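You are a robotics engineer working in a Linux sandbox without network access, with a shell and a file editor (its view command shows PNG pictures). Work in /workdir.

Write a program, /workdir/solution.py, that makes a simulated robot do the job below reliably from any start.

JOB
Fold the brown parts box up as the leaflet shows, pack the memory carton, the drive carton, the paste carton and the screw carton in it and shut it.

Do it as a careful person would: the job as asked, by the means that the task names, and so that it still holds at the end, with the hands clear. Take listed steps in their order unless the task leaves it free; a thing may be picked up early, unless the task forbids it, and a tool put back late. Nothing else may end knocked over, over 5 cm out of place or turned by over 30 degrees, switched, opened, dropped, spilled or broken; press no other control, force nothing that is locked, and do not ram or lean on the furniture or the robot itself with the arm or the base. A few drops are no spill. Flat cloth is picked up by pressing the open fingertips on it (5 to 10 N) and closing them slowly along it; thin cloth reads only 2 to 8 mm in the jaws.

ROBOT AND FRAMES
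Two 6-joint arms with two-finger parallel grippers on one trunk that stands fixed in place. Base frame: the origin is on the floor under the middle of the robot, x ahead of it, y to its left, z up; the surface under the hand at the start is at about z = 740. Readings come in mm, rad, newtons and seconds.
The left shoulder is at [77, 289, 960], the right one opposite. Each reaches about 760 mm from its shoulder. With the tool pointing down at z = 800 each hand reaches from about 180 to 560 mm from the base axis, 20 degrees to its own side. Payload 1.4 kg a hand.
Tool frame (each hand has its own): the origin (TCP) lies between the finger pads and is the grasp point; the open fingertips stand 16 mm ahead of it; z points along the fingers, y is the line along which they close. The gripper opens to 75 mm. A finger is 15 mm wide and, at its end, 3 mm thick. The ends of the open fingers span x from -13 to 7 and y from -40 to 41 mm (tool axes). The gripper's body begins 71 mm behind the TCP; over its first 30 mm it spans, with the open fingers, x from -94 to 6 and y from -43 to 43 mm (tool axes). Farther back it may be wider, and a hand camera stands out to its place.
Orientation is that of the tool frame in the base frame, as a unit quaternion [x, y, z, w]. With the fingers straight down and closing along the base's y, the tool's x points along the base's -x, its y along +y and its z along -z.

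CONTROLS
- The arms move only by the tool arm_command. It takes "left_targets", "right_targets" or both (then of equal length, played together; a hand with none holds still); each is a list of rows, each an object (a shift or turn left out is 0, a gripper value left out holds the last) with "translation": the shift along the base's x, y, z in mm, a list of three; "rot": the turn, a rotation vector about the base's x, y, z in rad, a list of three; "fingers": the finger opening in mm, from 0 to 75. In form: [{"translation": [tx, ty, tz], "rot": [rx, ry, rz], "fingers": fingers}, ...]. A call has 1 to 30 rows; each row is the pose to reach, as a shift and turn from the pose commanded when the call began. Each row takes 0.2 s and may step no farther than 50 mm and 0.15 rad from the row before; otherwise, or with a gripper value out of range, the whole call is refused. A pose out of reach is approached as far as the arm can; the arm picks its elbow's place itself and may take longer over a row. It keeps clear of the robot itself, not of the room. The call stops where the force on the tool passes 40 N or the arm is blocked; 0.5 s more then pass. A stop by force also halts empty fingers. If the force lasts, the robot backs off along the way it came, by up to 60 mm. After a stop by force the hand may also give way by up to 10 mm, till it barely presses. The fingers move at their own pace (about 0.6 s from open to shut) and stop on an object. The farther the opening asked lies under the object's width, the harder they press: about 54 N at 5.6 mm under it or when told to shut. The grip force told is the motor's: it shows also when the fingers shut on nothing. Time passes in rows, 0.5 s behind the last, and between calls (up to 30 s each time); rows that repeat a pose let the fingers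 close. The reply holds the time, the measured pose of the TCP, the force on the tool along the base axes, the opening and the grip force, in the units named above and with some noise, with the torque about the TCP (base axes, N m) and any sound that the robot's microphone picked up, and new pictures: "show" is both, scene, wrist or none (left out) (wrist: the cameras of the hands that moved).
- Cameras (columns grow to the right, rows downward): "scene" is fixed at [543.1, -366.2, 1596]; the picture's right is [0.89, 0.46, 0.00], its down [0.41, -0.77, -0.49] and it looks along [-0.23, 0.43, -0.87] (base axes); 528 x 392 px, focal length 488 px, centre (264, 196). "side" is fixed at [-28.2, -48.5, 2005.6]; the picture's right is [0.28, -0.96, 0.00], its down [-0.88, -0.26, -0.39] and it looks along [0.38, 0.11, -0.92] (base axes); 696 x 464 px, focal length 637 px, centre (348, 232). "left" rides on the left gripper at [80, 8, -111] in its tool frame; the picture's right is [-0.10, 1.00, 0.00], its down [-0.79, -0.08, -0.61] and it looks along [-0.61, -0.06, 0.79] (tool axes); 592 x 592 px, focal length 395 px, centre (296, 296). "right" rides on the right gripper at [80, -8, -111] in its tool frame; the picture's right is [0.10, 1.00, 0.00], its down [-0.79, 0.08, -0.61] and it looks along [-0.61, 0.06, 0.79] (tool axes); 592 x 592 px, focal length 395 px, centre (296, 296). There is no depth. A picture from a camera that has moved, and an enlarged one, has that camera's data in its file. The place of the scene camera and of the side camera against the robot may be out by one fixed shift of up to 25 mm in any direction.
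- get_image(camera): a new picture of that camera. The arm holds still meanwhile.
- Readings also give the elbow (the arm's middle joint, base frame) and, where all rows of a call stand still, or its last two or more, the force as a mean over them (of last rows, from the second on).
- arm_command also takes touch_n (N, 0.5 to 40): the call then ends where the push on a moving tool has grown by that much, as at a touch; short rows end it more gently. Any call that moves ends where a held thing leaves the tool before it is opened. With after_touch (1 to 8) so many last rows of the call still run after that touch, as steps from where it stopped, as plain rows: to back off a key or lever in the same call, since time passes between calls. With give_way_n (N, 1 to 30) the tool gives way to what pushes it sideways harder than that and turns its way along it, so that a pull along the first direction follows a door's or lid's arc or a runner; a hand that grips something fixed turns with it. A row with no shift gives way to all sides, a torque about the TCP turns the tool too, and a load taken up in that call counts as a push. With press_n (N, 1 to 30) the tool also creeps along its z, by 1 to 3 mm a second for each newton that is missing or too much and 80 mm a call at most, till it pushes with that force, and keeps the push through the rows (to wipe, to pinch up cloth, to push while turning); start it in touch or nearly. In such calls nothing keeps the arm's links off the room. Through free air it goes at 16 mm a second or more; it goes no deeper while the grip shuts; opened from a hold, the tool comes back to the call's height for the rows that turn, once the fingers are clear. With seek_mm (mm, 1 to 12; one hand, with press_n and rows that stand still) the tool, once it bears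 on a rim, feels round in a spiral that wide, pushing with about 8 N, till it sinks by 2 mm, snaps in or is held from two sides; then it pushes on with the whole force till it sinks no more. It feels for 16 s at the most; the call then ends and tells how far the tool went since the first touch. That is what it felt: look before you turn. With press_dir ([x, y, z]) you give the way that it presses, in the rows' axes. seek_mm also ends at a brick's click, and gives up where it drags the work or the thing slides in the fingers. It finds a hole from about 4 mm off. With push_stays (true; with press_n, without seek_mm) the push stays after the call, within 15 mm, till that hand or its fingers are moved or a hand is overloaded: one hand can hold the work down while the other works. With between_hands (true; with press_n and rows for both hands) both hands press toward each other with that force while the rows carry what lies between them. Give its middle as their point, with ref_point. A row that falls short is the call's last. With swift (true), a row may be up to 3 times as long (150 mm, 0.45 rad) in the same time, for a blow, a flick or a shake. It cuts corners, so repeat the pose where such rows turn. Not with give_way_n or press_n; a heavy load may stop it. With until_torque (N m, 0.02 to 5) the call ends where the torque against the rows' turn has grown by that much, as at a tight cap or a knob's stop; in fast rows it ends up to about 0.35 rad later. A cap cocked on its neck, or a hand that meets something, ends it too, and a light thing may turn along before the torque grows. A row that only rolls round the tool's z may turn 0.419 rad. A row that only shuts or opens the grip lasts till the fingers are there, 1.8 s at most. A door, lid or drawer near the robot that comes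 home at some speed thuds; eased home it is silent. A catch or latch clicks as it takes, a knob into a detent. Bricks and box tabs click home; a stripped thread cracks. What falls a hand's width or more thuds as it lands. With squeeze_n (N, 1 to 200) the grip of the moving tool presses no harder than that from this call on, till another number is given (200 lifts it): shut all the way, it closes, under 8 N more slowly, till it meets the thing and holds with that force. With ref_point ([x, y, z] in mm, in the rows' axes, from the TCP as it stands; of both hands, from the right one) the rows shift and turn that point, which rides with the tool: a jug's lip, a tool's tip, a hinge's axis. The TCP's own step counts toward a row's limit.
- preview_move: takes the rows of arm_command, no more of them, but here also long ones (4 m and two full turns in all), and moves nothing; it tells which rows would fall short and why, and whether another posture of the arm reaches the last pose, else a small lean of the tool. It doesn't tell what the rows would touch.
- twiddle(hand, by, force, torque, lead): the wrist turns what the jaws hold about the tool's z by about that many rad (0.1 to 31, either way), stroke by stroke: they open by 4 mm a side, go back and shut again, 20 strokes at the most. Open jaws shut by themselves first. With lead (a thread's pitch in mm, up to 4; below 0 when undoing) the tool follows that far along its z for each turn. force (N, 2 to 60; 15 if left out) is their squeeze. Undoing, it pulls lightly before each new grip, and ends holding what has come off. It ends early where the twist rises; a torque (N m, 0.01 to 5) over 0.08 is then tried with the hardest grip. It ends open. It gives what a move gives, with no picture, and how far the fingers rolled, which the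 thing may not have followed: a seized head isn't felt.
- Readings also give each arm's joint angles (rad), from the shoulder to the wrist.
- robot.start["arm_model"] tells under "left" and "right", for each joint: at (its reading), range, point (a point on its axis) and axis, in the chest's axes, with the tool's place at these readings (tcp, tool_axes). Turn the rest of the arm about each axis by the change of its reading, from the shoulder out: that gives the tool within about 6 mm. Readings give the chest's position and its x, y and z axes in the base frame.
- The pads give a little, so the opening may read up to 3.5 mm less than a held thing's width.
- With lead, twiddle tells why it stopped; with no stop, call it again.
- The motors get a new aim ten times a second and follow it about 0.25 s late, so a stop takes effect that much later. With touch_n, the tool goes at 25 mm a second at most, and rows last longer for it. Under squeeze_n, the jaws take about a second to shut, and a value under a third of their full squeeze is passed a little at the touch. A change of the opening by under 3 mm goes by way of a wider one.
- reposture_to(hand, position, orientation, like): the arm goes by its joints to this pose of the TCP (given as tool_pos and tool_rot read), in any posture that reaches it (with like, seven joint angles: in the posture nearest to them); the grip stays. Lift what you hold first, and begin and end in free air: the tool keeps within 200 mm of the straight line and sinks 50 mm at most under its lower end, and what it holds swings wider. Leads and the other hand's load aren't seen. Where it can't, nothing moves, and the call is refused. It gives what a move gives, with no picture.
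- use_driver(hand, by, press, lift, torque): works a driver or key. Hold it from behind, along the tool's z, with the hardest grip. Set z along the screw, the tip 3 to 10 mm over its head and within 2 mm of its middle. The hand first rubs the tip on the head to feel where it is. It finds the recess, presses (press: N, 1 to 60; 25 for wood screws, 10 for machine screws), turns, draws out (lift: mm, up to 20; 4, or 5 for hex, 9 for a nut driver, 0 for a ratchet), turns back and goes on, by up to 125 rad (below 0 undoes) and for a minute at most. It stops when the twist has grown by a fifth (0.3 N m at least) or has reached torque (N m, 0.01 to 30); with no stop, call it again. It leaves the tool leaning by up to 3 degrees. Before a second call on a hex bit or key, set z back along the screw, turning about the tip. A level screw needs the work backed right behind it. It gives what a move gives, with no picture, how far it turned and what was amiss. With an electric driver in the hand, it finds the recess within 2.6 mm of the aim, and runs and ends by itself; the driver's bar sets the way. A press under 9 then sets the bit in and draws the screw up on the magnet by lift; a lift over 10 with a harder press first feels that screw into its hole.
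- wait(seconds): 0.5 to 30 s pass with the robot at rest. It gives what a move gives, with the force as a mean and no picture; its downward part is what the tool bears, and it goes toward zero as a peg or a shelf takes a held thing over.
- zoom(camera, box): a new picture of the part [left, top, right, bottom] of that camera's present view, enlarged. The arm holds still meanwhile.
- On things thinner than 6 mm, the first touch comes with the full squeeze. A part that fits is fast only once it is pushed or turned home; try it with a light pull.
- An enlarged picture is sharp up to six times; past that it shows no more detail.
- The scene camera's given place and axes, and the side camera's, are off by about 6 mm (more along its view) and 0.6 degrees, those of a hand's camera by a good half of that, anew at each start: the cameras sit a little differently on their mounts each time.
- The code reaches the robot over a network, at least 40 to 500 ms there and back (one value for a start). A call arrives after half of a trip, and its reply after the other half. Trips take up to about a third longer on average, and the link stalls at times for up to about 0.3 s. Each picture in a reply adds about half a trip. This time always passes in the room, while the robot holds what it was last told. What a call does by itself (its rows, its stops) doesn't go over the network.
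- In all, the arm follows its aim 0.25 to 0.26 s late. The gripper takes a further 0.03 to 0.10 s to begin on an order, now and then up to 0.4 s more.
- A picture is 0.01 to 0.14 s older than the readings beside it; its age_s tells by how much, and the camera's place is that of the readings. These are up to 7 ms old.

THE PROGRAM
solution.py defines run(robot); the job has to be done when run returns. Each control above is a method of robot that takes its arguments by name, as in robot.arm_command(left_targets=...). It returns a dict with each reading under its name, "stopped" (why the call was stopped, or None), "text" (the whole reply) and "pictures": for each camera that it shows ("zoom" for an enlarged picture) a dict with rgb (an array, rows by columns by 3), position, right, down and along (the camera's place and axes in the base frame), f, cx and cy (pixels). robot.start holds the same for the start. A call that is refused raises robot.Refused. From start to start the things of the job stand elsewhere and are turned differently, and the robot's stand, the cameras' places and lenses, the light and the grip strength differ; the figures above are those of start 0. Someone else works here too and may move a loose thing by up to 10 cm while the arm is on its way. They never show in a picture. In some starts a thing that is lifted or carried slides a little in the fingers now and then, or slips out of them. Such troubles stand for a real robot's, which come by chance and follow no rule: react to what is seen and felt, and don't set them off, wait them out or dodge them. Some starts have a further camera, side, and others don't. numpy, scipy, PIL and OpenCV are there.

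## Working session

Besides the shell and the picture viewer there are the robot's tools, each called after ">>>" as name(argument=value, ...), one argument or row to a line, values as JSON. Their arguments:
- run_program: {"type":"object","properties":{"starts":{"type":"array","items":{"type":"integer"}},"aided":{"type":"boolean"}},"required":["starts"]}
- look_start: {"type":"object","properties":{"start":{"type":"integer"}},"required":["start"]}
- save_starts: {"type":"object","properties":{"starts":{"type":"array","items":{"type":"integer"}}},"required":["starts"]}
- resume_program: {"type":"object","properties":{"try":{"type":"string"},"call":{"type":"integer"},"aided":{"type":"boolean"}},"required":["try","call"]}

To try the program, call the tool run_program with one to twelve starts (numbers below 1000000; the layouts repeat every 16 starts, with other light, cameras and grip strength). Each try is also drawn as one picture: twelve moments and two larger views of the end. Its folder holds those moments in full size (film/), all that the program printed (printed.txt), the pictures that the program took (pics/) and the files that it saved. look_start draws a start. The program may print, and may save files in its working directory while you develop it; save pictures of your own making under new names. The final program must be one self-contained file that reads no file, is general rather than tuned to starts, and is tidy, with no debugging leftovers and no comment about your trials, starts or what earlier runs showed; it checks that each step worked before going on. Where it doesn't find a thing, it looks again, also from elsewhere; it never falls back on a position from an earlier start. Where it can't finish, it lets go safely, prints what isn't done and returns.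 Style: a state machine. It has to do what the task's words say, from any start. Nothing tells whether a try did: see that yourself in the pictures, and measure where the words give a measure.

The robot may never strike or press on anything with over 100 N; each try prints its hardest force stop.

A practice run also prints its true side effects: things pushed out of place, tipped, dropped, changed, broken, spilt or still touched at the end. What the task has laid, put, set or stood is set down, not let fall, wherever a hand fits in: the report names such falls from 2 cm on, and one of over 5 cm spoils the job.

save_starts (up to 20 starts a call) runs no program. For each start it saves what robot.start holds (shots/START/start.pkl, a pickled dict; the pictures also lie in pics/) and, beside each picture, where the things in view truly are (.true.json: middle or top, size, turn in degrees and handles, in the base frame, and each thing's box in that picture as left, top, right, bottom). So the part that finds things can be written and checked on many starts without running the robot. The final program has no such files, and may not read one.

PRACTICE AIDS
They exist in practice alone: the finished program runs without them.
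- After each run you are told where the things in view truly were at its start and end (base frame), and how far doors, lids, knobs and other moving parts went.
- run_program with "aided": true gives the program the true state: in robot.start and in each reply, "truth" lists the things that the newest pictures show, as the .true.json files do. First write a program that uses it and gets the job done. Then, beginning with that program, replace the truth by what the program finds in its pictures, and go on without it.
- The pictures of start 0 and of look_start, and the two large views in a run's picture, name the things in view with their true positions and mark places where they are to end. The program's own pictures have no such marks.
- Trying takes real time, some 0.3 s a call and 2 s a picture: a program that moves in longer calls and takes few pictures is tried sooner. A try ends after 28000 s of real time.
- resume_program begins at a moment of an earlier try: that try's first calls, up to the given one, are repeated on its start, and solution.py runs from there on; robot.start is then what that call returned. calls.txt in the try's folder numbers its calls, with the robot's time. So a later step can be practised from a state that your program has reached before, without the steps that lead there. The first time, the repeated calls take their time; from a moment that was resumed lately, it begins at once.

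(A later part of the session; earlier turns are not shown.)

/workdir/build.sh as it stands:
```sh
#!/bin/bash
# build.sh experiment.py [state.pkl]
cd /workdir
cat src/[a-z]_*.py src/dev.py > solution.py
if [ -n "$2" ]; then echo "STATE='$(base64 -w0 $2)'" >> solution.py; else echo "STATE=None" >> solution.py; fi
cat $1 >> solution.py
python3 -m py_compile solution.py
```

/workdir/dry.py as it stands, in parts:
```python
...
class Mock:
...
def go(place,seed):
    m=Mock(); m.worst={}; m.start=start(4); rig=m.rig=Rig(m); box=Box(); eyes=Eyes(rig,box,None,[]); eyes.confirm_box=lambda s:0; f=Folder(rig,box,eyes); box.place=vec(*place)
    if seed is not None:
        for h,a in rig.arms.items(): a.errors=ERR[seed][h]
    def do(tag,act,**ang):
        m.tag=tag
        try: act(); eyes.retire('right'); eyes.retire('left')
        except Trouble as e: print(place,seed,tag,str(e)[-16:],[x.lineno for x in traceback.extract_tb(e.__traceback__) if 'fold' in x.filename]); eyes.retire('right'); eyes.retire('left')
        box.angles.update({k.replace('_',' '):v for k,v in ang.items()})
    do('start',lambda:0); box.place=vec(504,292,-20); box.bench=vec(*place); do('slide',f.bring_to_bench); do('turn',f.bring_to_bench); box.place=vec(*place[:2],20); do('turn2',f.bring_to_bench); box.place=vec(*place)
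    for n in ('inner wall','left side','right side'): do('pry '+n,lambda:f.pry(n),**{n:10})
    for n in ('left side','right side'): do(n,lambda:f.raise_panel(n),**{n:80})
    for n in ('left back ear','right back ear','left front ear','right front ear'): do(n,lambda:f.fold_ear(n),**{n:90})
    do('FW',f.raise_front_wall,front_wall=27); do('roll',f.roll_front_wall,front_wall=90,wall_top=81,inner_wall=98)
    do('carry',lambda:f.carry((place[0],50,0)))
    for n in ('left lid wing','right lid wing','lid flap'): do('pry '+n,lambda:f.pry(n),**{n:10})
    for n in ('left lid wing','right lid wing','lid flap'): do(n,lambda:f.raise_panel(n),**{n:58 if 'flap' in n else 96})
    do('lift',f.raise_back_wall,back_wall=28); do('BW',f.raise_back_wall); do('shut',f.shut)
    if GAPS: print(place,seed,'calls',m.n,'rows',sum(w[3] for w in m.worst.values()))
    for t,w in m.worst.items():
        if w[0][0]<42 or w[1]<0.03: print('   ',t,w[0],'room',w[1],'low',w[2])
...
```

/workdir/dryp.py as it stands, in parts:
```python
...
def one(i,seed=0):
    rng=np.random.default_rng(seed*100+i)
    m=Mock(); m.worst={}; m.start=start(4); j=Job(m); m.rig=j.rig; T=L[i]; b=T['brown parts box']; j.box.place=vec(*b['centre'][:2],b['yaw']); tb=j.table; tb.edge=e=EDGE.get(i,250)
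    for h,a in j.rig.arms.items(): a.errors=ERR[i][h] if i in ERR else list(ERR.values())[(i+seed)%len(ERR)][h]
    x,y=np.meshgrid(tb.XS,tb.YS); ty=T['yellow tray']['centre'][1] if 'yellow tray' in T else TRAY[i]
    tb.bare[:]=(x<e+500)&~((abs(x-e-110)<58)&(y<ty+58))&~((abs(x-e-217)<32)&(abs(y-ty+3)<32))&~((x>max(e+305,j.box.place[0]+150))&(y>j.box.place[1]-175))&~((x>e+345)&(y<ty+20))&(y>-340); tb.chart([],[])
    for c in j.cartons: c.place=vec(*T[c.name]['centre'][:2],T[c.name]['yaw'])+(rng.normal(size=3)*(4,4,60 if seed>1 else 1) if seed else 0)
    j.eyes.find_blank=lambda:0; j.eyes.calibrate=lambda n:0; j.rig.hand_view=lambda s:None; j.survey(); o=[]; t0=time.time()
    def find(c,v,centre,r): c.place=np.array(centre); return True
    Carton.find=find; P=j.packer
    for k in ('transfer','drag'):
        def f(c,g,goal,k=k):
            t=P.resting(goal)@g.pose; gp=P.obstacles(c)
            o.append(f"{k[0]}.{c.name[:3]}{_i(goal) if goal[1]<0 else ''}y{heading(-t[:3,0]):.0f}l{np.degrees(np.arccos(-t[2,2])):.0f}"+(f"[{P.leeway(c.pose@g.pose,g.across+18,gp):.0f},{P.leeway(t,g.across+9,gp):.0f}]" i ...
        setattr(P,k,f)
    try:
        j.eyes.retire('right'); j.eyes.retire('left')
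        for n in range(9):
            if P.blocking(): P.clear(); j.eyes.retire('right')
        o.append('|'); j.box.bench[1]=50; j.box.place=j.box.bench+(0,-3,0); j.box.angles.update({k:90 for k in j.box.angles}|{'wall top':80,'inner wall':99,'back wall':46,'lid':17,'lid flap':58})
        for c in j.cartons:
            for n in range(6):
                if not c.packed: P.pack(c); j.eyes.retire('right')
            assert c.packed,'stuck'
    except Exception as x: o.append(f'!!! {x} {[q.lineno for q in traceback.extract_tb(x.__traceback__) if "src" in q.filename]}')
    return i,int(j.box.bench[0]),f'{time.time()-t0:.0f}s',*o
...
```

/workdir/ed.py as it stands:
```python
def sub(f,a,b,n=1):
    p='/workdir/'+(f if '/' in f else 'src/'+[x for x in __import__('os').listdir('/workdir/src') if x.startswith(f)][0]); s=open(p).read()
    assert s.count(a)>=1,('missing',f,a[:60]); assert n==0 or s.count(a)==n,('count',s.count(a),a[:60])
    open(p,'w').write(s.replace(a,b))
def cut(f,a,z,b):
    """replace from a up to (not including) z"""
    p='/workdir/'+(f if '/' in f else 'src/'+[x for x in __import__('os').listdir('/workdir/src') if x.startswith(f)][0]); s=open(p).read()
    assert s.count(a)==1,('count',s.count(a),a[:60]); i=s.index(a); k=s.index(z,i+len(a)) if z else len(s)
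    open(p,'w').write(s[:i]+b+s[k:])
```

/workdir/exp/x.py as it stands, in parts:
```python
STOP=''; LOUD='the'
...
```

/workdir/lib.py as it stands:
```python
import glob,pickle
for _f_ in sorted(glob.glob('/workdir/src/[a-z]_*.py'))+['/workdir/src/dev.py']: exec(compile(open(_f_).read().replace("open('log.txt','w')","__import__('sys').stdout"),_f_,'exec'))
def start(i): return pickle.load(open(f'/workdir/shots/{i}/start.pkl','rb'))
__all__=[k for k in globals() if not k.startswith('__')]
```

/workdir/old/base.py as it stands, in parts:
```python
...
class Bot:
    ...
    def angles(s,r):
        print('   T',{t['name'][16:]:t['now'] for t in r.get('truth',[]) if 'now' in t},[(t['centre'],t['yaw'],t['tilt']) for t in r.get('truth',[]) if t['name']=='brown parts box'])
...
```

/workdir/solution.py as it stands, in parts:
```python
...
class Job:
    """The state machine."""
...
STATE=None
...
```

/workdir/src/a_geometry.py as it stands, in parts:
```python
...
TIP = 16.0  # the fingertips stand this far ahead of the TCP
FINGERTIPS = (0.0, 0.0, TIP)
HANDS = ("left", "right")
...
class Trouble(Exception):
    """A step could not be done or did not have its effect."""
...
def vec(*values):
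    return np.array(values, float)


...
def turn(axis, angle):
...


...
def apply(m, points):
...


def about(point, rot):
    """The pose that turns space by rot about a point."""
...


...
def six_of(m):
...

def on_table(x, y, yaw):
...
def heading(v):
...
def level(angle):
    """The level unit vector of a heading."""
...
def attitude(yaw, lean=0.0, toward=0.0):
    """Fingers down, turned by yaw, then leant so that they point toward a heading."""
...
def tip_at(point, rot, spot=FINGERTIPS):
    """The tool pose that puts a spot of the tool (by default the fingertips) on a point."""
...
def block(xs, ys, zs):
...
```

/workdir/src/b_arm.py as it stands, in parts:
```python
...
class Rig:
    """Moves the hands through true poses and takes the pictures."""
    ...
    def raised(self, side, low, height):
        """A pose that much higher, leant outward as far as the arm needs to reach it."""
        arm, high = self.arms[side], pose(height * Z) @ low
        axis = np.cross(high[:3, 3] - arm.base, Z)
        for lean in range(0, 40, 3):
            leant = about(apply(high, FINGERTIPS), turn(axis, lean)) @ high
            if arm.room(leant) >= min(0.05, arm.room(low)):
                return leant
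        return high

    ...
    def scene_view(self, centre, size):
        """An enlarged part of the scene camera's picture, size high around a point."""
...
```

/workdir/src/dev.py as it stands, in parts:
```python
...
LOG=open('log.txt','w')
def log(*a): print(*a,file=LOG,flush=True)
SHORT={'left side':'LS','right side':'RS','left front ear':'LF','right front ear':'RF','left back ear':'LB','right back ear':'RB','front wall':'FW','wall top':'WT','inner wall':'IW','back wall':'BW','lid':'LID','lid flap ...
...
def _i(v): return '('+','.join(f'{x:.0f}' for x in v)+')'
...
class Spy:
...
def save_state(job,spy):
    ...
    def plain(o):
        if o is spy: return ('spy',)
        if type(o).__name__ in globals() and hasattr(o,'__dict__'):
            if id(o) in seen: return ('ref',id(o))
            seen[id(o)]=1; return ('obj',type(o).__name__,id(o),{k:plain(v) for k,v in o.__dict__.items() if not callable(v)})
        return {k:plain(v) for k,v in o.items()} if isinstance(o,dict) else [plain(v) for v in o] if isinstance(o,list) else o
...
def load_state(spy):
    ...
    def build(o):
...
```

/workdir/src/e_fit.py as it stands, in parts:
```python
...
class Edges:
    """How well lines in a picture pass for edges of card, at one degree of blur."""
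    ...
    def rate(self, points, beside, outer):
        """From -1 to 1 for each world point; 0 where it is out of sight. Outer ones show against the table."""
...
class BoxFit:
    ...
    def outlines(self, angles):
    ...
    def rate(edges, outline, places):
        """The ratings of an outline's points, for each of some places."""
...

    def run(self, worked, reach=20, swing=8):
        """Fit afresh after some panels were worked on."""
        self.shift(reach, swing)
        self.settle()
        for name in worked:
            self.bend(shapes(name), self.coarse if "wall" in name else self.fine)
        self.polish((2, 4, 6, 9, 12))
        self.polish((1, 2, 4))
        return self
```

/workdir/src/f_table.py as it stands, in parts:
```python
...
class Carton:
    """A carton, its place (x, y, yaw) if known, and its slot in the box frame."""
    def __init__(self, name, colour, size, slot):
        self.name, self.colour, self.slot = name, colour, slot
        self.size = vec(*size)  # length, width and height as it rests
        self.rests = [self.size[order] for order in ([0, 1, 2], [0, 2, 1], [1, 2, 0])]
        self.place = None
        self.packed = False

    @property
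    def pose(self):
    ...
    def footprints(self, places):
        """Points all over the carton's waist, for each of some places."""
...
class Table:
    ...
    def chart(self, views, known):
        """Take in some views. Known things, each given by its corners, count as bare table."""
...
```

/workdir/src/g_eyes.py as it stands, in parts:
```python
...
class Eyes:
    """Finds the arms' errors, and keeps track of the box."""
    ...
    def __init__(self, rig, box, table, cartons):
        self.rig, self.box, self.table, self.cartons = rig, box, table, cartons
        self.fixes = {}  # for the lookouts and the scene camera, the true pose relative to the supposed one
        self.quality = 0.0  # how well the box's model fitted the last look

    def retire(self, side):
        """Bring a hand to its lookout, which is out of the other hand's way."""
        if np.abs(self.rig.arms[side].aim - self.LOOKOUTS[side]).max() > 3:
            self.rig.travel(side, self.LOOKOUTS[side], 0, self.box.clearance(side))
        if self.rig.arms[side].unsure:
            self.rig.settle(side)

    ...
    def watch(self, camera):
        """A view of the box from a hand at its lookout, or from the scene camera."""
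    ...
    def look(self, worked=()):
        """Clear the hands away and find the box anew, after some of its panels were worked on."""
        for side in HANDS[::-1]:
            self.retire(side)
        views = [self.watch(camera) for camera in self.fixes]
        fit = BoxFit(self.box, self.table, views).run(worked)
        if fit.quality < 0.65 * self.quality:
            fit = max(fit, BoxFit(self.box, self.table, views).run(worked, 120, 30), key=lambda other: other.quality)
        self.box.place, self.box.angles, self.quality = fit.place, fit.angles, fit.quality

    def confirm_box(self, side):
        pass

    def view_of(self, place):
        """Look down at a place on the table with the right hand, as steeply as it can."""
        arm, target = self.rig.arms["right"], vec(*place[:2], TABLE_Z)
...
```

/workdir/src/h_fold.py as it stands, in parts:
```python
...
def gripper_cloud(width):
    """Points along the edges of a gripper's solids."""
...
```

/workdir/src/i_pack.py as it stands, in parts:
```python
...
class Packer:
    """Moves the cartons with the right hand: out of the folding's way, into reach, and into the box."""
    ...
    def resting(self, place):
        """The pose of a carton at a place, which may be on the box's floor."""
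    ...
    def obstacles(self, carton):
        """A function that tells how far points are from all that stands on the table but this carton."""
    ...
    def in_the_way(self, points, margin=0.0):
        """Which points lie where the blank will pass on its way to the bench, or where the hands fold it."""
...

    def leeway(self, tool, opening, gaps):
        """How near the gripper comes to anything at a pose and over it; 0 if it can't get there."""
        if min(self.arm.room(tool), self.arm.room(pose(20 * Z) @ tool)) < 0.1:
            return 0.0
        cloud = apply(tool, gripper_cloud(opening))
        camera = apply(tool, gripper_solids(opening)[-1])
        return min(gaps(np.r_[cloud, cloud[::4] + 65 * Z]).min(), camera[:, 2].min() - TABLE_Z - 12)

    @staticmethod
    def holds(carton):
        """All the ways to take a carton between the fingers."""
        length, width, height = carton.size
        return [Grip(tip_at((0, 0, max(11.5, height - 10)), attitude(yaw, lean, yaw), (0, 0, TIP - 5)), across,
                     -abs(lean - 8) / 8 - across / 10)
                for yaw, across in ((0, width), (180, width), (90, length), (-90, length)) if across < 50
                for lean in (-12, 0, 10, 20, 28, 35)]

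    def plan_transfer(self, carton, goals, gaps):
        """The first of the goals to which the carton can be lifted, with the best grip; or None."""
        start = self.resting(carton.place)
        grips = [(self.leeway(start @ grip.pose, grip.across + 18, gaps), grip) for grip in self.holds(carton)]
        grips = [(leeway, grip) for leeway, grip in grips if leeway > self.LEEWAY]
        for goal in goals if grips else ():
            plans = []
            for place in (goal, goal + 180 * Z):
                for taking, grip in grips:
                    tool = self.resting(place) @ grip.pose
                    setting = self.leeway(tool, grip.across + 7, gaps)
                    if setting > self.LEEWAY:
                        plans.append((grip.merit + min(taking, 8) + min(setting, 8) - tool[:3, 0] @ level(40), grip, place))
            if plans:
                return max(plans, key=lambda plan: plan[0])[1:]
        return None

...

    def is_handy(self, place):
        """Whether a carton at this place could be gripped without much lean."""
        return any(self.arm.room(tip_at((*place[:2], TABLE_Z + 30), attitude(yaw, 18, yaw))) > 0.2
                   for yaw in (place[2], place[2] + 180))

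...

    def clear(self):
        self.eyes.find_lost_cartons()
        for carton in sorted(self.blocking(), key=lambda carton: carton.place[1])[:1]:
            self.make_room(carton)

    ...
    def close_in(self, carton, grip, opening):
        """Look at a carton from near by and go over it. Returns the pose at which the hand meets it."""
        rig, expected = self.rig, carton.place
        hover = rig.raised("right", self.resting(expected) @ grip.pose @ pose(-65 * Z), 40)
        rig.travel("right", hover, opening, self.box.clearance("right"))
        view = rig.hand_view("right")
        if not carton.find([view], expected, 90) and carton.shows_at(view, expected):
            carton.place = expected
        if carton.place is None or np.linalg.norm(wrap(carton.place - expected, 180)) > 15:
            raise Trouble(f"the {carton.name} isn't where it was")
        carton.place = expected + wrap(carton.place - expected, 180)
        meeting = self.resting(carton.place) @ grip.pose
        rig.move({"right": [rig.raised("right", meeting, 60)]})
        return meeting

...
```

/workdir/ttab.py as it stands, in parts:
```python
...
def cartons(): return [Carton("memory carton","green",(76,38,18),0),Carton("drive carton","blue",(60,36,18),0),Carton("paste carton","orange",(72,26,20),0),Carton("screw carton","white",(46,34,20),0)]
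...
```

```bash
cd /workdir && cat > /tmp/e.py <<'E'
from ed import *
sub('g_','''    def confirm_box(self, side):
        pass
''','''    def confirm_box(self, side):
        """Make sure, with a hand that has stayed at its lookout, that the box is where it was last seen."""
        if self.is_retired(side) and not self.fit.still_holds(HANDS.index(side), self.watch(side)):
            raise Trouble("the box has been moved")
''')
sub('g_','''    def retire(self, side):
        """Bring a hand to its lookout, which is out of the other hand's way."""
        if np.abs(self.rig.arms[side].aim - self.LOOKOUTS[side]).max() > 3:
''','''    def is_retired(self, side):
        return np.abs(self.rig.arms[side].aim - self.LOOKOUTS[side]).max() < 3

    def retire(self, side):
        """Bring a hand to its lookout, which is out of the other hand's way."""
        if not self.is_retired(side):
''')
sub('g_','''        self.quality = 0.0  # how well the box's model fitted the last look
''','''        self.fit = None  # of the last look
''')
sub('g_','''        if fit.quality < 0.65 * self.quality:''','''        if fit.quality < 0.65 * (self.fit.quality if self.fit else 0.3):''')
sub('g_','''self.box.place, self.box.angles, self.quality = fit.place, fit.angles, fit.quality''','''self.box.place, self.box.angles, self.fit = fit.place, dict(fit.angles), fit''')
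sub('e_','''    def run(self, worked''','''    def still_holds(self, index, view):
        """Whether a later view from the same camera shows the edges that one of the views showed."""
        outline, place = self.outlines(self.angles)[index], self.places[index]
        before, now = (self.rate(edges, outline, [place])[0] for edges in (self.fine[index], Edges(view, 0.8)))
        telling = (before > 0.3) & (now != 0)
        return telling.sum() < 20 or now[telling].mean() > 0.55 * before[telling].mean()

    def run(self, worked''')
sub('dev','''{k:plain(v) for k,v in o.__dict__.items() if not callable(v)}''','''{k:None if k=='fit' else plain(v) for k,v in o.__dict__.items() if not callable(v)}''')
E
python3 /tmp/e.py 2>&1 || PYTHONPATH=/workdir python3 /tmp/e.py
cat > exp/aid.py <<'E'
def keep(spy,tag,views,**more):
    D=[dict(jpg=cv2.imencode('.jpg',v.rgb,[1,96,cv2.IMWRITE_JPEG_SAMPLING_FACTOR,cv2.IMWRITE_JPEG_SAMPLING_FACTOR_444])[1],clear=cv2.imencode('.png',v.clear)[1],pose=v.pose,f=v.f,centre=v.centre,side=v.side) for v in views]
    pickle.dump(dict(views=D,truth=dict(spy.truth),fresh=set(spy.fresh),**more),open(f'd_{spy.n:04d}_{tag}.pkl','wb'))
def true_box(spy):
    t=spy.truth; b=t['brown parts box']
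    a=[np.array(x['axis']) for k,x in t.items() if k in spy.fresh and k in('front wall','back wall','lid','wall top','lid flap','inner wall')]
    return vec(*b['centre'][:2],heading(a[0]*np.sign(a[0][0])) if a else b['yaw']),{k:t[k]['now'] for k in SHORT if k in t}
def show(ang): return ' '.join(f'{v}={ang[k]:.0f}' for k,v in SHORT.items() if abs(ang.get(k,0))>2)
def run(robot):
    cv2.setNumThreads(1)
    spy=Spy(robot); spy.quiet=True; aided='truth' in robot.start
    if STATE: j=load_state(spy)
    else: j=Job(spy); spy.rig=j.rig; j.off=np.zeros(3)
    spy.box=lambda:j.box.pose
    real_look=Eyes.look
    def look(e,worked=()):
        for h in HANDS[::-1]: e.retire(h)
        spy.fresh=set(); spy.quiet=True; before=(e.box.place.copy(),dict(e.box.angles))
        if aided and worked: e.rig.scene_view(apply(e.box.pose,(70,100 if j.current>15 else 30,0)),230)
        t0=time.process_time(); real_look(e,worked); more=''; p=ang=None
        if aided:
            p,ang=true_box(spy)
            if j.current in(0,3): j.off=turn(Z,-p[2])@(e.box.place-p); log('off',j.off,e.misfits,*[a.errors for a in e.rig.arms.values()],*[six_of(f) for f in e.fixes.values()])
            p=p+turn(Z,p[2])@j.off; d=e.box.place-p
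            more=' '.join([f"{SHORT[k]}~{v:.0f}" for k,v in ang.items() if k in spy.fresh and abs(e.box.angles[k]-v)>(2 if k in worked else 4.5)]+['@~'+_i(d)]*int(abs(d).max()>2.5))
        keep(spy,'box',e.fit.views,before=before,place=p,angles=ang,goal=j.goal,worked=worked,edge=j.table.edge,found=(e.box.place.copy(),dict(e.box.angles)))
        log(f"#{spy.n} {spy.clock:.0f}s",j.goal,'->',e.box.place,show(e.box.angles),f'q{e.fit.quality:.2f} t{time.process_time()-t0:.0f}',more)
    Eyes.look=look
    real_find=Carton.find
    def find(c,views,centre,reach):
        r=real_find(c,views,centre,reach); t=spy.truth.get(c.name)
        if len(views)==1 or c is j.cartons[-1]: keep(spy,'carton' if len(views)==1 else 'table',views,name=c.name,centre=centre,reach=reach,place=j.box.place.copy(),angles=dict(j.box.angles))
        log(f' c#{spy.n}',c.name[:5],_i(c.place) if r else None,f'{c.misfit:.1f}',_i(c.size) if c.size[2]>21 else '',*(['true',_i(t['centre']+[t['yaw'],t['tilt']])] if t else [])); return r
    Carton.find=find
    for k in('transfer','drag'):
        def f(P,c,g,goal,k=k,real=getattr(Packer,k)):
            t=P.resting(goal)@g.pose; log(f" c#{spy.n} {k} {c.name[:5]} to {_i(goal)} y{heading(-t[:3,0]):.0f} l{np.degrees(np.arccos(-t[2,2])):.0f}"); real(P,c,g,goal)
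        setattr(Packer,k,f)
    mv=Rig.move
    def peek(h):
        if PEEK and PEEK in j.goal: cam='side' if 'side' in j.cams else 'scene'; spy.peek(cam,j.cams[cam],.7*apply(j.rig.arms[h].actual,FINGERTIPS)+.3*j.box.pose[:3,3],200)
    def move(r,ways,step=35.,**k):
        mv(r,ways,step,**k); spy.h=list(ways)[-1]
        if step<20 and __import__('sys')._getframe(1).f_code.co_name not in('holding','lift','slide'): peek(spy.h)
    Rig.move=move
    if not STATE: j.cams={k:{a:b for a,b in v.items() if a!='rgb'} for k,v in robot.start['pictures'].items()}
    att=Job.attempt
    def attempt(s,state):
        if STOP and STOP in state.goal: raise StopIteration
        s.goal=state.goal; spy.quiet=s.current in(0,3); att(s,state); save_state(s,spy)
        if s.current==0: log(' c edge',s.table.edge,'bench',s.box.bench)
    Job.attempt=attempt
    globals()['print']=lambda *a,**k: __import__('builtins').print(*a,file=LOG,flush=True)
    try:
        if STATE: j.eyes.look()
        j.run()
    except StopIteration: pass
    except Exception: log(traceback.format_exc())
    log('mem',__import__('resource').getrusage(0).ru_maxrss//1000,'cpu',time.process_time())
E
sed -i 's/eyes=Eyes(rig,box,None,\[\]); eyes.confirm_box/eyes=Eyes(rig,box,None,[]); eyes.confirm_box/' dry.py
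cat > /tmp/t.py <<'E'
import sys; sys.path.insert(0,'/workdir')
from dryp import *
print(*one(5)); print(*one(0)); print(*one(3))
E
OMP_NUM_THREADS=1 python3 /tmp/t.py
```

```text
5 424 2s t.pas(371,-70,0)y-0l10[47,35] | d.mem(587,-190,-38)y25l35 t.scr(587,-280,90)y-90l28[11,5] d.mem(575,-170,-38)y25l12 t.memy-0l20[8,11] t.driy90l28[31,4] t.pasy-0l0[7,3] t.scry90l28[4,5] !!! the right hand can't reach [ 549. -199.  902.] [139, 167, 148, 239, 154, 143]
0 395 0s | t.memy-0l10[25,10] t.driy90l28[28,4] t.pasy-0l20[29,3] t.scry90l28[42,5]
3 436 1s | t.memy-0l20[55,11] t.driy90l35[23,2] d.pas(601,-250,3)y25l12 t.pasy-0l20[21,3] t.scry90l10[34,7]
```

```bash
cd /workdir && cat > /tmp/t.py <<'E'
import sys; sys.path.insert(0,'/workdir')
from dryp import *
import dryp
m=Mock(); m.worst={}; m.start=start(4); j=Job(m); m.rig=j.rig; tb=j.table; tb.edge=250; tb.bare[:]=1; tb.chart([],[])
j.box.place=vec(420,50,0); j.box.bench=j.box.place
j.box.angles.update({k:90 for k in j.box.angles}|{'wall top':80,'inner wall':99,'back wall':46,'lid':17,'lid flap':58})
def show(slots,ears=90):
    j.box.angles.update({'left back ear':ears,'right back ear':ears})
    P=j.packer
    for c in j.cartons: c.place=None
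    for c,s in zip(j.cartons,slots):
        slot=vec(*apply(j.box.pose,(s[0],s[1],0))[:2],s[2]); g=P.obstacles(c)
        print(c.name[:5],s,[f"y{heading(-(P.resting(slot)@h.pose)[:3,0]):.0f}:{P.leeway(P.resting(slot)@h.pose,h.across+7,g):.1f}" for h in P.holds(c) if P.leeway(P.resting(slot)@h.pose,h.across+7,g)!=0]); c.place=slot
show([(28,23,0),(-42,29,90),(-28,-26,0),(42,-27,90)])
show([(28,23,0),(-42,29,90),(-28,-26,0),(42,-27,90)],110)
show([(28,23,0),(-42,27,90),(-28,-24,0),(42,-27,90)])
E
OMP_NUM_THREADS=1 python3 /tmp/t.py
```

```text
memor (28, 23, 0) ['y-0:nan', 'y-0:nan', 'y-0:nan']
drive (-42, 29, 90) ['y90:nan', 'y90:nan', 'y90:nan', 'y90:nan']
paste (-28, -26, 0) ['y-0:nan', 'y-0:nan', 'y-0:nan', 'y-0:nan', 'y-0:nan']
screw (42, -27, 90) ['y90:nan', 'y90:nan', 'y90:nan', 'y90:nan', 'y0:nan', 'y0:nan', 'y0:nan', 'y0:nan']
memor (28, 23, 0) ['y-0:nan', 'y-0:nan', 'y-0:nan']
drive (-42, 29, 90) ['y90:nan', 'y90:nan', 'y90:nan', 'y90:nan']
paste (-28, -26, 0) ['y-0:nan', 'y-0:nan', 'y-0:nan', 'y-0:nan', 'y-0:nan']
screw (42, -27, 90) ['y90:nan', 'y90:nan', 'y90:nan', 'y90:nan', 'y0:nan', 'y0:nan', 'y0:nan', 'y0:nan']
memor (28, 23, 0) ['y-0:nan', 'y-0:nan', 'y-0:nan']
drive (-42, 27, 90) ['y90:nan', 'y90:nan', 'y90:nan', 'y90:nan']
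paste (-28, -24, 0) ['y-0:nan', 'y-0:nan', 'y-0:nan', 'y-0:nan', 'y-0:nan']
screw (42, -27, 90) ['y90:nan', 'y90:nan', 'y90:nan', 'y90:nan', 'y0:nan', 'y0:nan', 'y0:nan', 'y0:nan']/workdir/src/f_table.py:134: RuntimeWarning: overflow encountered in multiply
  self.distances = self.CELL * np.dstack([cv2.distanceTransform(room, cv2.DIST_L2, 5) for room in (free, free | low)])
```

```bash
cd /workdir && python3 - <<'E'
from ed import *
sub('f_','''        self.distances = self.CELL * np.dstack([cv2.distanceTransform(room, cv2.DIST_L2, 5) for room in (free, free | low)])''','''        self.distances = self.CELL * np.dstack([cv2.distanceTransform(room, cv2.DIST_L2, 5).clip(0, 100)
                                                for room in (free, free | low)])''')
E
OMP_NUM_THREADS=1 python3 /tmp/t.py; grep -h "^#.*back wall\|^#.*shut" runs/07[01]_start[024]/log.txt | cut -c1-200
```

```text
memor (28, 23, 0) ['y-0:12.0', 'y-0:12.8', 'y-0:14.1']
drive (-42, 29, 90) ['y90:-0.4', 'y90:0.2', 'y90:4.7', 'y90:3.1']
paste (-28, -26, 0) ['y-0:4.2', 'y-0:3.8', 'y-0:3.7', 'y-0:3.4', 'y-0:2.0']
screw (42, -27, 90) ['y90:8.1', 'y90:6.9', 'y90:5.5', 'y90:2.5', 'y0:-0.7', 'y0:-0.5', 'y0:-0.6', 'y0:-0.6']
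memor (28, 23, 0) ['y-0:-0.8', 'y-0:-1.0', 'y-0:-0.6']
drive (-42, 29, 90) ['y90:-0.8', 'y90:0.2', 'y90:4.7', 'y90:3.1']
paste (-28, -26, 0) ['y-0:4.2', 'y-0:3.8', 'y-0:3.7', 'y-0:3.4', 'y-0:2.0']
screw (42, -27, 90) ['y90:8.1', 'y90:6.9', 'y90:5.5', 'y90:2.5', 'y0:-0.7', 'y0:-0.5', 'y0:-0.6', 'y0:-0.6']
memor (28, 23, 0) ['y-0:12.0', 'y-0:12.8', 'y-0:14.1']
drive (-42, 27, 90) ['y90:-0.7', 'y90:-0.6', 'y90:4.6', 'y90:3.0']
paste (-28, -24, 0) ['y-0:0.2', 'y-0:0.2']
screw (42, -27, 90) ['y90:8.1', 'y90:6.9', 'y90:5.5', 'y90:2.5', 'y0:-0.7', 'y0:-0.5', 'y0:-0.6', 'y0:-0.6']
#539 1078s raise the back wall -> [397.7  55.1  -1.6] LS=89 RS=89 LF=90 RF=90 LB=92 RB=92 FW=90 WT=83 IW=96 BW=28 FL=58 LW=97 RW=102
#555 1115s raise the back wall -> [397.7  52.1  -1.6] LS=89 RS=89 LF=90 RF=90 LB=92 RB=92 FW=89 WT=84 IW=95 BW=46 LID=17 FL=58 LW=97 RW=102
#578 1166s shut the lid -> [400.7  53.1  -1.6] LS=89 RS=89 LF=90 RF=90 LB=90 RB=90 FW=89 WT=84 IW=95 BW=88 LID=92 FL=87 LW=97 RW=102
#502 900s raise the back wall -> [397.1  50.1  -1. ] LS=89 RS=89 LF=90 RF=90 LB=91 RB=93 FW=90 WT=81 IW=98 BW=29 FL=58 LW=98 RW=100
#518 935s raise the back wall -> [397.3  45.   -2.2] LS=89 RS=89 LF=90 RF=90 LB=91 RB=93 FW=90 WT=81 IW=98 BW=46 LID=17 FL=58 LW=98 RW=100
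#541 981s shut the lid -> [398.3  47.   -2.2] LS=89 RS=89 LF=90 RF=90 LB=90 RB=90 FW=90 WT=81 IW=98 BW=88 LID=93 FL=86 LW=98 RW=100
#633 946s raise the back wall -> [395.8  48.8  -0.4] LS=89 RS=89 LF=90 RF=90 LB=91 RB=89 FW=90 WT=81 IW=98 BW=28 FL=59 LW=94 RW=98
#649 978s raise the back wall -> [396.8  44.8  -0.4] LS=89 RS=89 LF=90 RF=90 LB=91 RB=89 FW=90 WT=83 IW=96 BW=46 LID=17 FL=59 LW=94 RW=98
#672 1021s shut the lid -> [398.8  45.8  -0.4] LS=89 RS=89 LF=90 RF=90 LB=90 RB=90 FW=89 WT=83 IW=96 BW=87 LID=92 FL=88 LW=94 RW=98
```

```bash
cd /workdir && python3 - <<'E'
from ed import *
cut('i_','''        return [Grip(tip_at((0, 0, max(11.5''','''    def plan_transfer''','''        return [Grip(tip_at(max(11.5, height - 10) * Z - back * level(yaw), attitude(yaw, lean, yaw), (0, 0, TIP - 5)),
                     across, -abs(lean - 8) / 8 - across / 10 - back / 8)
                for yaw, across in ((0, width), (180, width), (90, length), (-90, length)) if across < 50
                for lean in (-12, 0, 10, 20, 28, 35) for back in ((0, 12) if length > 50 else (0,))]

''')
sub('j_','(28, 23, 0)','(28, 24, 0)'); sub('j_','(-42, 29, 90)','(-42, 30, 90)'); sub('j_','(-28, -26, 0)','(-28, -27, 0)')
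sub('b_','''        for lean in range(0, 40, 3):
            leant = about(apply(high, FINGERTIPS), turn(axis, lean)) @ high
''','''        for lean in sorted(range(-24, 40, 3), key=abs):
            leant = about(apply(high, FINGERTIPS), turn(axis, lean)) @ high
''')
E
sed -i 's/^show.*//' /tmp/t.py; echo 'show([c.slot for c in j.cartons])' >> /tmp/t.py;  OMP_NUM_THREADS=1 python3 /tmp/t.py; OMP_NUM_THREADS=1 python3 dryp.py "[0]"
```

```text
memor (28, 24, 0) ['y-0:11.0', 'y-0:12.0', 'y-0:11.8', 'y-0:13.7', 'y-0:13.1', 'y-0:14.6']
drive (-42, 30, 90) ['y90:-0.8', 'y90:-0.5', 'y90:-0.2', 'y90:0.3', 'y90:5.7', 'y90:4.6', 'y90:4.6', 'y90:3.0', 'y90:3.0']
paste (-28, -27, 0) ['y-0:-0.5', 'y-0:5.6', 'y-0:5.6', 'y-0:4.9', 'y-0:4.9', 'y-0:3.8', 'y-0:3.8', 'y-0:2.7', 'y-0:2.7', 'y-0:1.2', 'y-0:1.2']
screw (42, -27, 90) ['y90:8.1', 'y90:6.9', 'y90:5.5', 'y90:2.5', 'y0:-0.7', 'y0:-0.5', 'y0:-0.6', 'y0:-0.6']
0 0 395 1s | t.memy-0l10[25,9] t.driy90l20[25,5] t.pasy-0l10[28,4] t.scry90l28[42,5]
0 1 395 3s t.scr(465,-80,270)y90l10[16,22] | d.mem(573,-160,116)y25l25 t.memy-0l20[35,10] t.driy90l20[20,5] t.pasy-0l10[5,4] t.scry90l10[16,7]
0 2 395 1s | t.memy-0l20[44,10] t.driy90l20[25,5] t.pasy-0l10[12,4] t.scr(537,-120,180)y90l35[4,26] t.scry90l10[43,7]
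0 3 436 2s | t.memy-0l20[55,10] t.driy90l35[23,2] d.pas(601,-250,3)y25l12 t.pasy-0l10[22,4] t.scry90l10[34,7]
0 4 395 1s t.mem(309,-80,180)y-0l10[48,28] | t.memy-0l10[12,9] d.dri(573,-150,109)y5l25 t.driy90l20[30,5] t.pasy-0l10[52,4] t.scry90l10[30,7]
0 5 424 2s t.pas(371,-70,0)y-0l10[47,35] | d.mem(587,-190,-38)y25l35 t.scr(587,-280,90)y-90l28[11,5] d.mem(575,-170,-38)y25l12 t.memy-0l20[8,10] t.driy90l20[27,5] t.pasy-0l0[7,5] t.scry90l28[4,5] !!! the right hand can't reach [ 549. -199.  902.] [139, 167, 148, 239, 154, 143]
0 6 426 1s d.mem(541,-100,-85)y25l35 | t.memy-0l20[44,10] t.driy90l20[25,5] d.pas(577,-120,170)y25l41 t.pasy-0l20[45,3] d.scr(589,-160,10)y25l41 t.scry90l20[7,6]
0 7 436 2s t.mem(419,-80,0)y-0l10[36,12] d.pas(587,-10,2)y25l35 t.dri(503,-90,90)y90l10[73,13] | t.memy-0l20[7,10] t.driy90l20[7,5] t.pasy-0l28[10,2] t.scry90l20[28,6]
0 8 395 1s t.mem(297,-100,270)y90l10[11,17] d.scr(525,-50,-93)y-15l25 | t.memy-0l10[13,9] t.driy90l20[37,5] t.pasy-0l0[9,5] t.scry90l20[7,6]
0 9 395 2s t.pas(489,-70,180)y-0l10[40,29] t.dri(393,-80,180)y-0l10[24,13] t.mem(309,-80,0)y-0l10[18,14] | t.memy-0l10[9,9] t.driy90l20[8,5] t.pasy-0l0[7,5] d.scr(537,-140,116)y25l12 t.scr(549,-120,270)y-90l12[8,2] t.scry90l10[23,7]
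0 10 395 2s t.dri(417,-80,180)y-0l10[44,13] t.mem(309,-80,0)y-0l10[19,14] t.pas(549,-40,30)y30l35[32,19] t.scr(489,-100,240)y60l10[73,15] | t.memy-0l10[9,9] t.driy90l20[8,5] t.pasy-0l20[25,3] t.scry90l10[19,7]
0 11 436 1s | t.memy-0l20[44,10] d.dri(589,-180,64)y5l25 t.driy90l20[5,5] t.pasy-0l10[25,4] d.scr(577,-130,151)y25l41 t.scry90l20[70,6]
0 12 395 1s t.scr(465,-80,90)y90l10[34,16] t.mem(525,-70,270)y90l10[18,14] | t.memy-0l10[8,9] t.driy90l20[11,5] t.pasy-0l10[31,4] t.scry90l10[16,7]
0 13 395 1s t.dri(525,-40,90)y90l35[33,17] | t.memy-0l10[28,9] t.driy90l28[11,4] t.pasy-0l10[62,4] t.scry90l10[18,7]
0 14 395 2s | t.memy-0l10[30,9] t.driy90l20[42,5] d.pas(597,-160,-156)y70l47 t.pasy-0l20[11,3] d.scr(549,-120,167)y70l41 t.scry90l10[7,7]
0 15 436 1s t.pas(503,-80,0)y-0l10[52,22] | t.memy-0l20[28,10] t.driy90l20[37,5] t.pasy-0l10[15,4] d.scr(587,-140,40)y25l47 t.scry90l20[53,6]
```

```bash
cd /workdir && python3 - <<'E'
from ed import *
sub('i_','''        hover = rig.raised("right", self.resting(expected) @ grip.pose @ pose(-65 * Z), 40)
''','''        hover = max((rig.raised("right", self.resting(expected) @ grip.pose @ pose(-back * Z), up)
                     for back, up in ((65, 40), (30, 65), (0, 80))), key=lambda tool: min(self.arm.room(tool), 0.04))
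''')
E
(OMP_NUM_THREADS=1 python3 dryp.py "[1,2]" & OMP_NUM_THREADS=1 python3 dryp.py "[3,4]"; wait) | cut -c1-330
cat > go.sh <<'E'
#!/bin/bash
# [STOP=goal] [PEEK=goal] go.sh [runPrefix stateN]
cd /workdir; (echo "STOP='$STOP'; PEEK='$PEEK'"; cat exp/aid.py) > exp/x.py; ./build.sh exp/x.py ${1:+$(ls runs/$1*/state_$2.pkl)}
E
```

```text
3 14 395 4s | t.memy-0l10[40,9] t.driy90l20[31,5] d.scr(549,-180,136)y5l25 t.scr(537,-250,90)y-90l20[24,13] t.scr(525,-180,270)y90l20[8,13] t.scr(537,-250,90)y90l12[16,12] t.scr(525,-180,270)y90l20[8,13] t.scr(537,-250,90)y90l12[16,12] !!! stuck []
2 5 436 3s t.pas(371,-70,0)y-0l10[49,37] | d.mem(635,-120,75)y25l35 d.mem(587,-240,75)y-15l35 d.mem(587,-270,75)y-15l35 d.mem(587,-240,75)y-15l35 d.mem(587,-270,75)y-15l35 d.mem(587,-240,75)y-15l35 !!! stuck []
4 6 436 2s t.mem(565,-70,210)y30l35[33,22] | t.memy-0l20[15,10] t.driy90l20[25,5] d.pas(673,-60,138)y25l47 d.pas(661,-80,138)y25l41 d.pas(649,-60,138)y25l35 d.pas(661,-80,138)y25l35 d.pas(649,-60,138)y25l35 d.pas(661,-80,138)y25l35 !!! stuck []
2 14 395 4s | t.memy-0l10[46,9] t.driy90l20[14,5] d.scr(549,-170,111)y5l47 t.scr(537,-240,90)y-90l10[24,10] t.scr(549,-170,210)y30l10[9,26] t.scr(537,-240,90)y-90l10[22,10] t.scr(549,-170,210)y30l10[9,26] t.scr(537,-240,90)y-90l10[22,10] !!! stuck []
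4 14 395 6s | t.memy-0l10[44,9] t.driy90l20[46,5] d.scr(537,-170,184)y70l41 t.scr(549,-240,180)y-0l35[27,4] t.scr(537,-170,240)y60l35[4,11] t.scr(549,-240,180)y-0l35[11,4] t.scr(537,-170,240)y60l35[4,11] t.scr(549,-240,180)y-0l35[11,4] !!! stuck []
```

```bash
cd /workdir && python3 - <<'E'
from ed import *
cut('i_','''    def is_handy(self, place):''','''    def clear(self):''','''    def is_handy(self, carton, place, gaps):
        """Whether a carton at this place could be gripped in a way that suits the box."""
        return any(self.leeway(on_table(*place) @ grip.pose, grip.across + 18, gaps, 0.17) > self.LEEWAY + 2.5
                   for grip in self.holds(carton, (10, 20), (0, 180), (0,)))

    def free_places(self, carton, yaws, gaps, least):
        """Places for a carton at least that far from where it is or has been, the best first."""
        places = block(np.arange(self.table.edge + 35, 680, 12), np.arange(-290, 0, 10), yaws)
        ways = [np.linalg.norm((places - former)[:, :2], axis=1) for former in [carton.place] + carton.former]
        prints = carton.footprints(places)
        room = gaps(prints).min(1)
        free = (ways[0] > least) & (np.min(ways, 0) > 18) & (room > 8) & ~self.in_the_way(prints, 10).any(1)
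        far = np.linalg.norm(places[:, :2] - self.arm.base[:2], axis=1).clip(430)
        return places[free][np.argsort((0.05 * ways[0] + 0.2 * far - np.minimum(room, 20))[free])]

    def shift(self, carton, least, handy):
        """Move a carton at least that far to a free place, or to a handy one, if there is a way to."""
        gaps = self.obstacles(carton)
        for plan, act, yaws in ((self.plan_transfer, self.transfer, (0, 30, 60, 90)),
                                (self.plan_drag, self.drag, carton.place[2:])):
            found = plan(carton, (place for place in self.free_places(carton, yaws, gaps, least)
                                  if not handy or self.is_handy(carton, place, gaps)), gaps)
            if found:
                carton.former.append(carton.place)
                act(carton, *found)
                return True
        return False

    def make_room(self, carton):
        """Move a carton to a better place, or else one of those that hem it in."""
        def distance(other):
            return np.linalg.norm(other.place[:2] - carton.place[:2])

        others = sorted((other for other in self.cartons if other is not carton and not other.packed), key=distance)
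        fresh = [other for other in others if distance(other) < 130 and len(other.former) < len(carton.former)]
        moves = ([(carton, 20, True)] + [(other, 60, True) for other in fresh] + [(carton, 20, False)]
                 + [(other, 60, False) for other in others])
        if not any(self.shift(*move) for move in moves):
            raise Trouble(f"there is no way to get at the {carton.name}")

''')
cut('i_','''    def holds(carton):''','''    def plan_transfer''','''    def holds(carton, leans=(-12, 0, 10, 20, 28, 35), yaws=(0, 180, 90, -90), backs=(0, 12)):
        """Ways to take a carton between the fingers, in the middle or somewhat toward the hand's back."""
        length, width, height = carton.size
        return [Grip(tip_at(max(11.5, height - 10) * Z - back * level(yaw), attitude(yaw, lean, yaw), (0, 0, TIP - 5)),
                     across, -abs(lean - 8) / 8 - across / 10 - back / 8)
                for yaw in yaws for across in [length if yaw % 180 else width] if across < 50
                for lean in leans for back in backs if back < length / 4]

''')
sub('i_','''    def leeway(self, tool, opening, gaps):''','''    def leeway(self, tool, opening, gaps, room=0.1):''')
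sub('i_','''self.arm.room(pose(20 * Z) @ tool)) < 0.1:''','''self.arm.room(pose(20 * Z) @ tool)) < room:''')
sub('f_','''        self.place = None
        self.packed''','''        self.place = None
        self.former = []  # the places from which it has been moved
        self.packed''')
sub('/workdir/dryp.py'[8:],'for n in range(6):','for n in range(9):')
E
(OMP_NUM_THREADS=1 python3 dryp.py "[0,1,2,5]" > /tmp/a & OMP_NUM_THREADS=1 python3 dryp.py "[3,4,6,7]" >/tmp/b; wait; cat /tmp/a /tmp/b) | sed 's/\[[0-9,-]*\]//g' | cut -c1-330
```

```text
0 0 395 1s | t.memy-0l10 t.driy90l20 t.pasy-0l10 t.scry90l28
0 1 395 1s t.scr(441,-110,30)y30l10 | d.mem(513,-190,116)y25l25 t.memy-0l10 t.driy90l20 t.pasy-0l10 t.scry90l10
0 2 395 1s | t.memy-0l20 t.driy90l20 t.pasy-0l10 t.scr(465,-180,90)y0l35 t.scry90l10
0 3 436 1s | t.memy-0l20 t.driy90l35 d.pas(481,-220,3)y25l12 t.pasy-0l10 t.scry90l10
0 4 395 2s t.mem(309,-80,180)y-0l10 | t.memy-0l10 d.dri(549,-190,109)y5l25 t.driy90l20 t.pasy-0l10 t.scry90l10
0 5 424 4s t.pas(371,-70,0)y-0l10 | d.mem(587,-190,-38)y25l35 t.scr(611,-120,210)y30l20 d.mem(575,-170,-38)y25l12 t.memy-0l10 t.driy90l20 t.pasy-0l0 t.scry90l20
0 6 426 2s d.mem(505,-110,-85)y25l35 | t.memy-0l20 t.driy90l20 d.pas(577,-160,170)y25l41 t.pasy-0l20 d.scr(565,-160,10)y25l41 t.scry90l20
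0 7 436 2s t.mem(419,-80,0)y-0l10 d.pas(503,-70,2)y25l35 t.dri(527,-260,270)y-90l20 | t.memy-0l20 t.driy90l20 t.pasy-0l10 t.scry90l20
0 8 395 2s t.mem(297,-100,270)y90l10 d.scr(441,-100,-93)y-15l25 | t.memy-0l10 t.driy90l20 t.pasy-0l0 t.scry90l10
0 9 395 4s t.pas(429,-90,180)y-0l10 t.dri(333,-80,180)y-0l10 t.mem(477,-260,270)y-90l20 | t.memy-0l20 t.driy90l20 t.pasy-0l0 d.scr(537,-150,116)y45l12 t.scr(489,-260,90)y90l12 t.scry90l20
0 10 395 2s t.dri(417,-80,180)y-0l10 t.mem(309,-80,0)y-0l10 t.pas(501,-90,60)y60l35 t.scr(477,-260,90)y-90l20 | t.memy-0l10 t.driy90l20 t.pasy-0l10 t.scry90l20
0 11 436 1s | t.memy-0l20 d.dri(565,-190,64)y5l25 t.dri(493,-180,0)y-0l10 t.driy90l20 t.pasy-0l10 d.scr(541,-190,151)y25l41 t.scry90l10
0 12 395 2s t.scr(465,-150,30)y30l10 t.mem(489,-80,180)y-0l10 | t.memy-0l10 t.driy90l20 t.pasy-0l10 t.scry90l10
0 13 395 1s t.dri(429,-80,0)y-0l10 | t.memy-0l10 t.driy90l20 t.pasy-0l10 t.scry90l10
0 14 395 4s | t.memy-0l10 t.driy90l20 d.pas(597,-160,-156)y70l47 t.pasy-0l20 d.scr(537,-160,167)y70l41 t.scry90l10
0 15 436 1s t.pas(443,-110,240)y60l10 | t.memy-0l20 t.driy90l20 t.pasy-0l10 d.scr(491,-190,40)y5l47 t.scry90l20
2 14 395 9s | t.memy-0l10 t.driy90l20 d.scr(441,-190,111)y5l47 t.scr(381,-180,0)y-0l10 t.scr(309,-180,0)y-0l10 t.scr(405,-180,90)y90l10 t.scr(465,-190,0)y-0l10 t.scr(357,-180,90)y90l10 t.scr(285,-180,270)y90l10 t.scr(465,-210,180)y-0l10 t.scr(333,-180,270)y90l10 !!! stuck 
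3 14 395 6s | t.memy-0l10 t.driy90l20 d.scr(477,-190,136)y5l25 t.scr(417,-180,270)y90l10 t.scr(477,-210,0)y-0l10 t.scr(393,-180,0)y-0l10 t.scr(453,-190,0)y-0l10 t.scr(369,-180,0)y-0l10 t.scr(297,-180,90)y90l10 t.scr(453,-210,270)y90l0 t.scr(345,-180,180)y-0l0 !!! stuck 
6 14 395 6s | t.memy-0l10 t.driy90l20 d.scr(537,-160,208)y70l41 t.scr(477,-200,270)y90l10 t.scr(417,-180,0)y-0l10 t.scr(345,-180,0)y-0l10 t.scr(441,-180,0)y-0l10 t.scr(369,-180,0)y-0l10 t.scr(297,-180,0)y-0l10 t.scr(393,-180,90)y90l10 t.scr(453,-200,270)y90l10 !!! stuck 
```

```bash
cd /workdir && cat >> /tmp/t.py <<'E'
for k in ERR:
    j.rig.arms['right'].errors=ERR[k]['right']; print(k,ERR[k]['right'][:9])
    for x in (395,436):
        j.box.place=vec(x,47,0); P=j.packer
        for c in j.cartons[1::2]:
            s=c.slot; slot=vec(*apply(j.box.pose,(s[0],s[1],0))[:2],s[2])
            print('  ',x,c.name[:3],[f"{P.arm.room(P.resting(slot)@h.pose):.2f}/{P.arm.room(pose(20*Z)@P.resting(slot)@h.pose):.2f}" for h in P.holds(c,yaws=(0,),backs=(0,))])
print(P.arm.limits.T.round(2).tolist())
E
OMP_NUM_THREADS=1 python3 /tmp/t.py | tail -n +5
```

```text
0 [ 0.1  0.2  0.5 -0.6 -1.6 -1.5 -2.6 -3.4  2.3]
   395 dri ['-0.19/-0.19', '0.33/0.29', '0.70/0.64', '0.97/0.92', '1.16/1.12', '1.10/1.10']
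   395 scr ['-0.19/-0.19', '0.12/0.06', '0.55/0.53', '0.81/0.78', '0.98/0.95', '1.01/1.01']
   436 dri ['-0.19/-0.19', '-0.19/-0.19', '0.45/0.42', '0.78/0.76', '0.97/0.95', '1.08/1.08']
   436 scr ['-0.19/-0.19', '-0.19/-0.19', '0.05/-0.04', '0.50/0.47', '0.70/0.68', '0.84/0.82']
3 [ 0.4  0.3  0.4  0.8  1.5  2.8  5.4 -0.9 -0.3]
   395 dri ['-0.19/-0.19', '0.41/0.37', '0.73/0.68', '1.00/0.94', '1.20/1.15', '1.14/1.14']
   395 scr ['-0.19/-0.19', '0.26/0.22', '0.63/0.58', '0.87/0.81', '1.03/0.98', '1.04/1.04']
   436 dri ['-0.19/-0.19', '-0.19/-0.19', '0.53/0.50', '0.83/0.81', '1.02/1.01', '1.11/1.11']
   436 scr ['-0.19/-0.19', '-0.19/-0.19', '0.23/0.18', '0.58/0.56', '0.77/0.75', '0.90/0.89']
14 [ 0.2 -0.4  0.7 -0.7  0.1 -2.8  0.1 -7.5 -2. ]
   395 dri ['-0.20/-0.20', '0.28/0.25', '0.68/0.63', '0.96/0.90', '1.15/1.11', '1.14/1.14']
   395 scr ['-0.20/-0.20', '0.08/0.00', '0.54/0.51', '0.80/0.77', '0.97/0.94', '1.05/1.05']
   436 dri ['-0.20/-0.20', '-0.20/-0.20', '0.42/0.39', '0.76/0.74', '0.96/0.94', '1.10/1.09']
   436 scr ['-0.20/-0.20', '-0.20/-0.20', '0.02/-0.10', '0.49/0.46', '0.69/0.67', '0.83/0.82']
19 [ 0.3  0.4  0.7  0.2  1.2  2.9  4.6 -0.9  2.8]
   395 dri ['-0.20/-0.20', '0.41/0.37', '0.74/0.68', '1.00/0.95', '1.20/1.15', '1.14/1.14']
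   395 scr ['-0.20/-0.20', '0.25/0.21', '0.62/0.59', '0.86/0.82', '1.02/0.99', '1.04/1.04']
   436 dri ['-0.20/-0.20', '-0.20/-0.20', '0.52/0.49', '0.83/0.81', '1.01/1.00', '1.11/1.11']
   436 scr ['-0.20/-0.20', '-0.20/-0.20', '0.22/0.17', '0.57/0.55', '0.76/0.74', '0.89/0.88']
2 [ 0.7  0.5  0.3 -1.5  0.8  1.2 -5.1  5.2  2.7]
   395 dri ['-0.19/-0.19', '0.40/0.34', '0.70/0.65', '0.97/0.91', '1.17/1.11', '1.12/1.12']
   395 scr ['-0.19/-0.19', '0.21/0.17', '0.60/0.54', '0.82/0.77', '0.99/0.94', '1.03/1.03']
   436 dri ['-0.19/-0.19', '-0.19/-0.19', '0.51/0.48', '0.82/0.80', '1.00/0.99', '1.10/1.10']
   436 scr ['-0.19/-0.19', '-0.19/-0.19', '0.15/0.09', '0.53/0.51', '0.73/0.71', '0.86/0.84']
4 [-0.2  0.3  0.   2.8 -1.9  2.8  9.9 14.3 -1.5]
   395 dri ['-0.18/-0.18', '0.50/0.45', '0.78/0.73', '1.04/0.98', '1.19/1.18', '1.10/1.10']
   395 scr ['-0.18/-0.18', '0.44/0.39', '0.69/0.63', '0.90/0.85', '1.06/1.01', '1.00/1.00']
   436 dri ['-0.18/-0.18', '0.28/0.24', '0.67/0.62', '0.93/0.88', '1.12/1.07', '1.07/1.07']
   436 scr ['-0.18/-0.18', '-0.18/-0.18', '0.43/0.40', '0.71/0.68', '0.87/0.85', '0.99/0.97']
18 [ 0.6  0.7  0.3 -1.9  1.1  0.5 -4.9  5.9 -6.8]
   395 dri ['-0.18/-0.18', '0.37/0.31', '0.67/0.62', '0.94/0.88', '1.14/1.08', '1.12/1.12']
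   395 scr ['-0.18/-0.18', '0.21/0.16', '0.57/0.51', '0.79/0.74', '0.96/0.91', '1.03/1.03']
   436 dri ['-0.18/-0.18', '-0.18/-0.18', '0.51/0.48', '0.82/0.77', '1.01/0.97', '1.10/1.10']
   436 scr ['-0.18/-0.18', '-0.18/-0.18', '0.14/0.07', '0.53/0.50', '0.73/0.70', '0.86/0.84']
30 [ 0.2 -0.2  0.7 -0.7  0.3 -2.4 -2.1 -9.  -0.1]
   395 dri ['-0.20/-0.20', '0.25/0.21', '0.67/0.62', '0.95/0.90', '1.13/1.10', '1.14/1.14']
   395 scr ['-0.20/-0.20', '-0.00/-0.13', '0.51/0.48', '0.78/0.76', '0.95/0.93', '1.05/1.05']
   436 dri ['-0.20/-0.20', '-0.20/-0.20', '0.39/0.36', '0.74/0.72', '0.94/0.92', '1.09/1.07']
   436 scr ['-0.20/-0.20', '-0.20/-0.20', '-0.10/-0.20', '0.46/0.43', '0.67/0.65', '0.82/0.80']
[[-2.58, -1.54, 0.03, -1.54, 0.03, -2.06], [3.02, 2.06, 3.05, 1.54, 3.11, 2.06]]
```

```bash
cd /workdir && cat > /tmp/t2.py <<'E'
import sys; sys.path.insert(0,'/workdir')
from dryp import *
mr=Packer.make_room
def f(P,c):
    if len(c.former)==3:
        s=c.slot; slot=vec(*apply(P.box.pose,(s[0],s[1],0))[:2],s[2]); print(P.box.place,[x.place for x in P.cartons])
        for h in P.holds(c,yaws=(0,)):
            t=P.resting(slot)@h.pose; cl=apply(t,gripper_cloud(41)); print(P.leeway(t,41,P.obstacles(c)),[x.gaps(cl).min().round(1) for x in [P.table]+P.cartons[:3]],P.arm.room(t))
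    mr(P,c)
Packer.make_room=f
print(one(14,3)[-1])
E
OMP_NUM_THREADS=1 python3 /tmp/t2.py
```

```text
!!! stuck []
```

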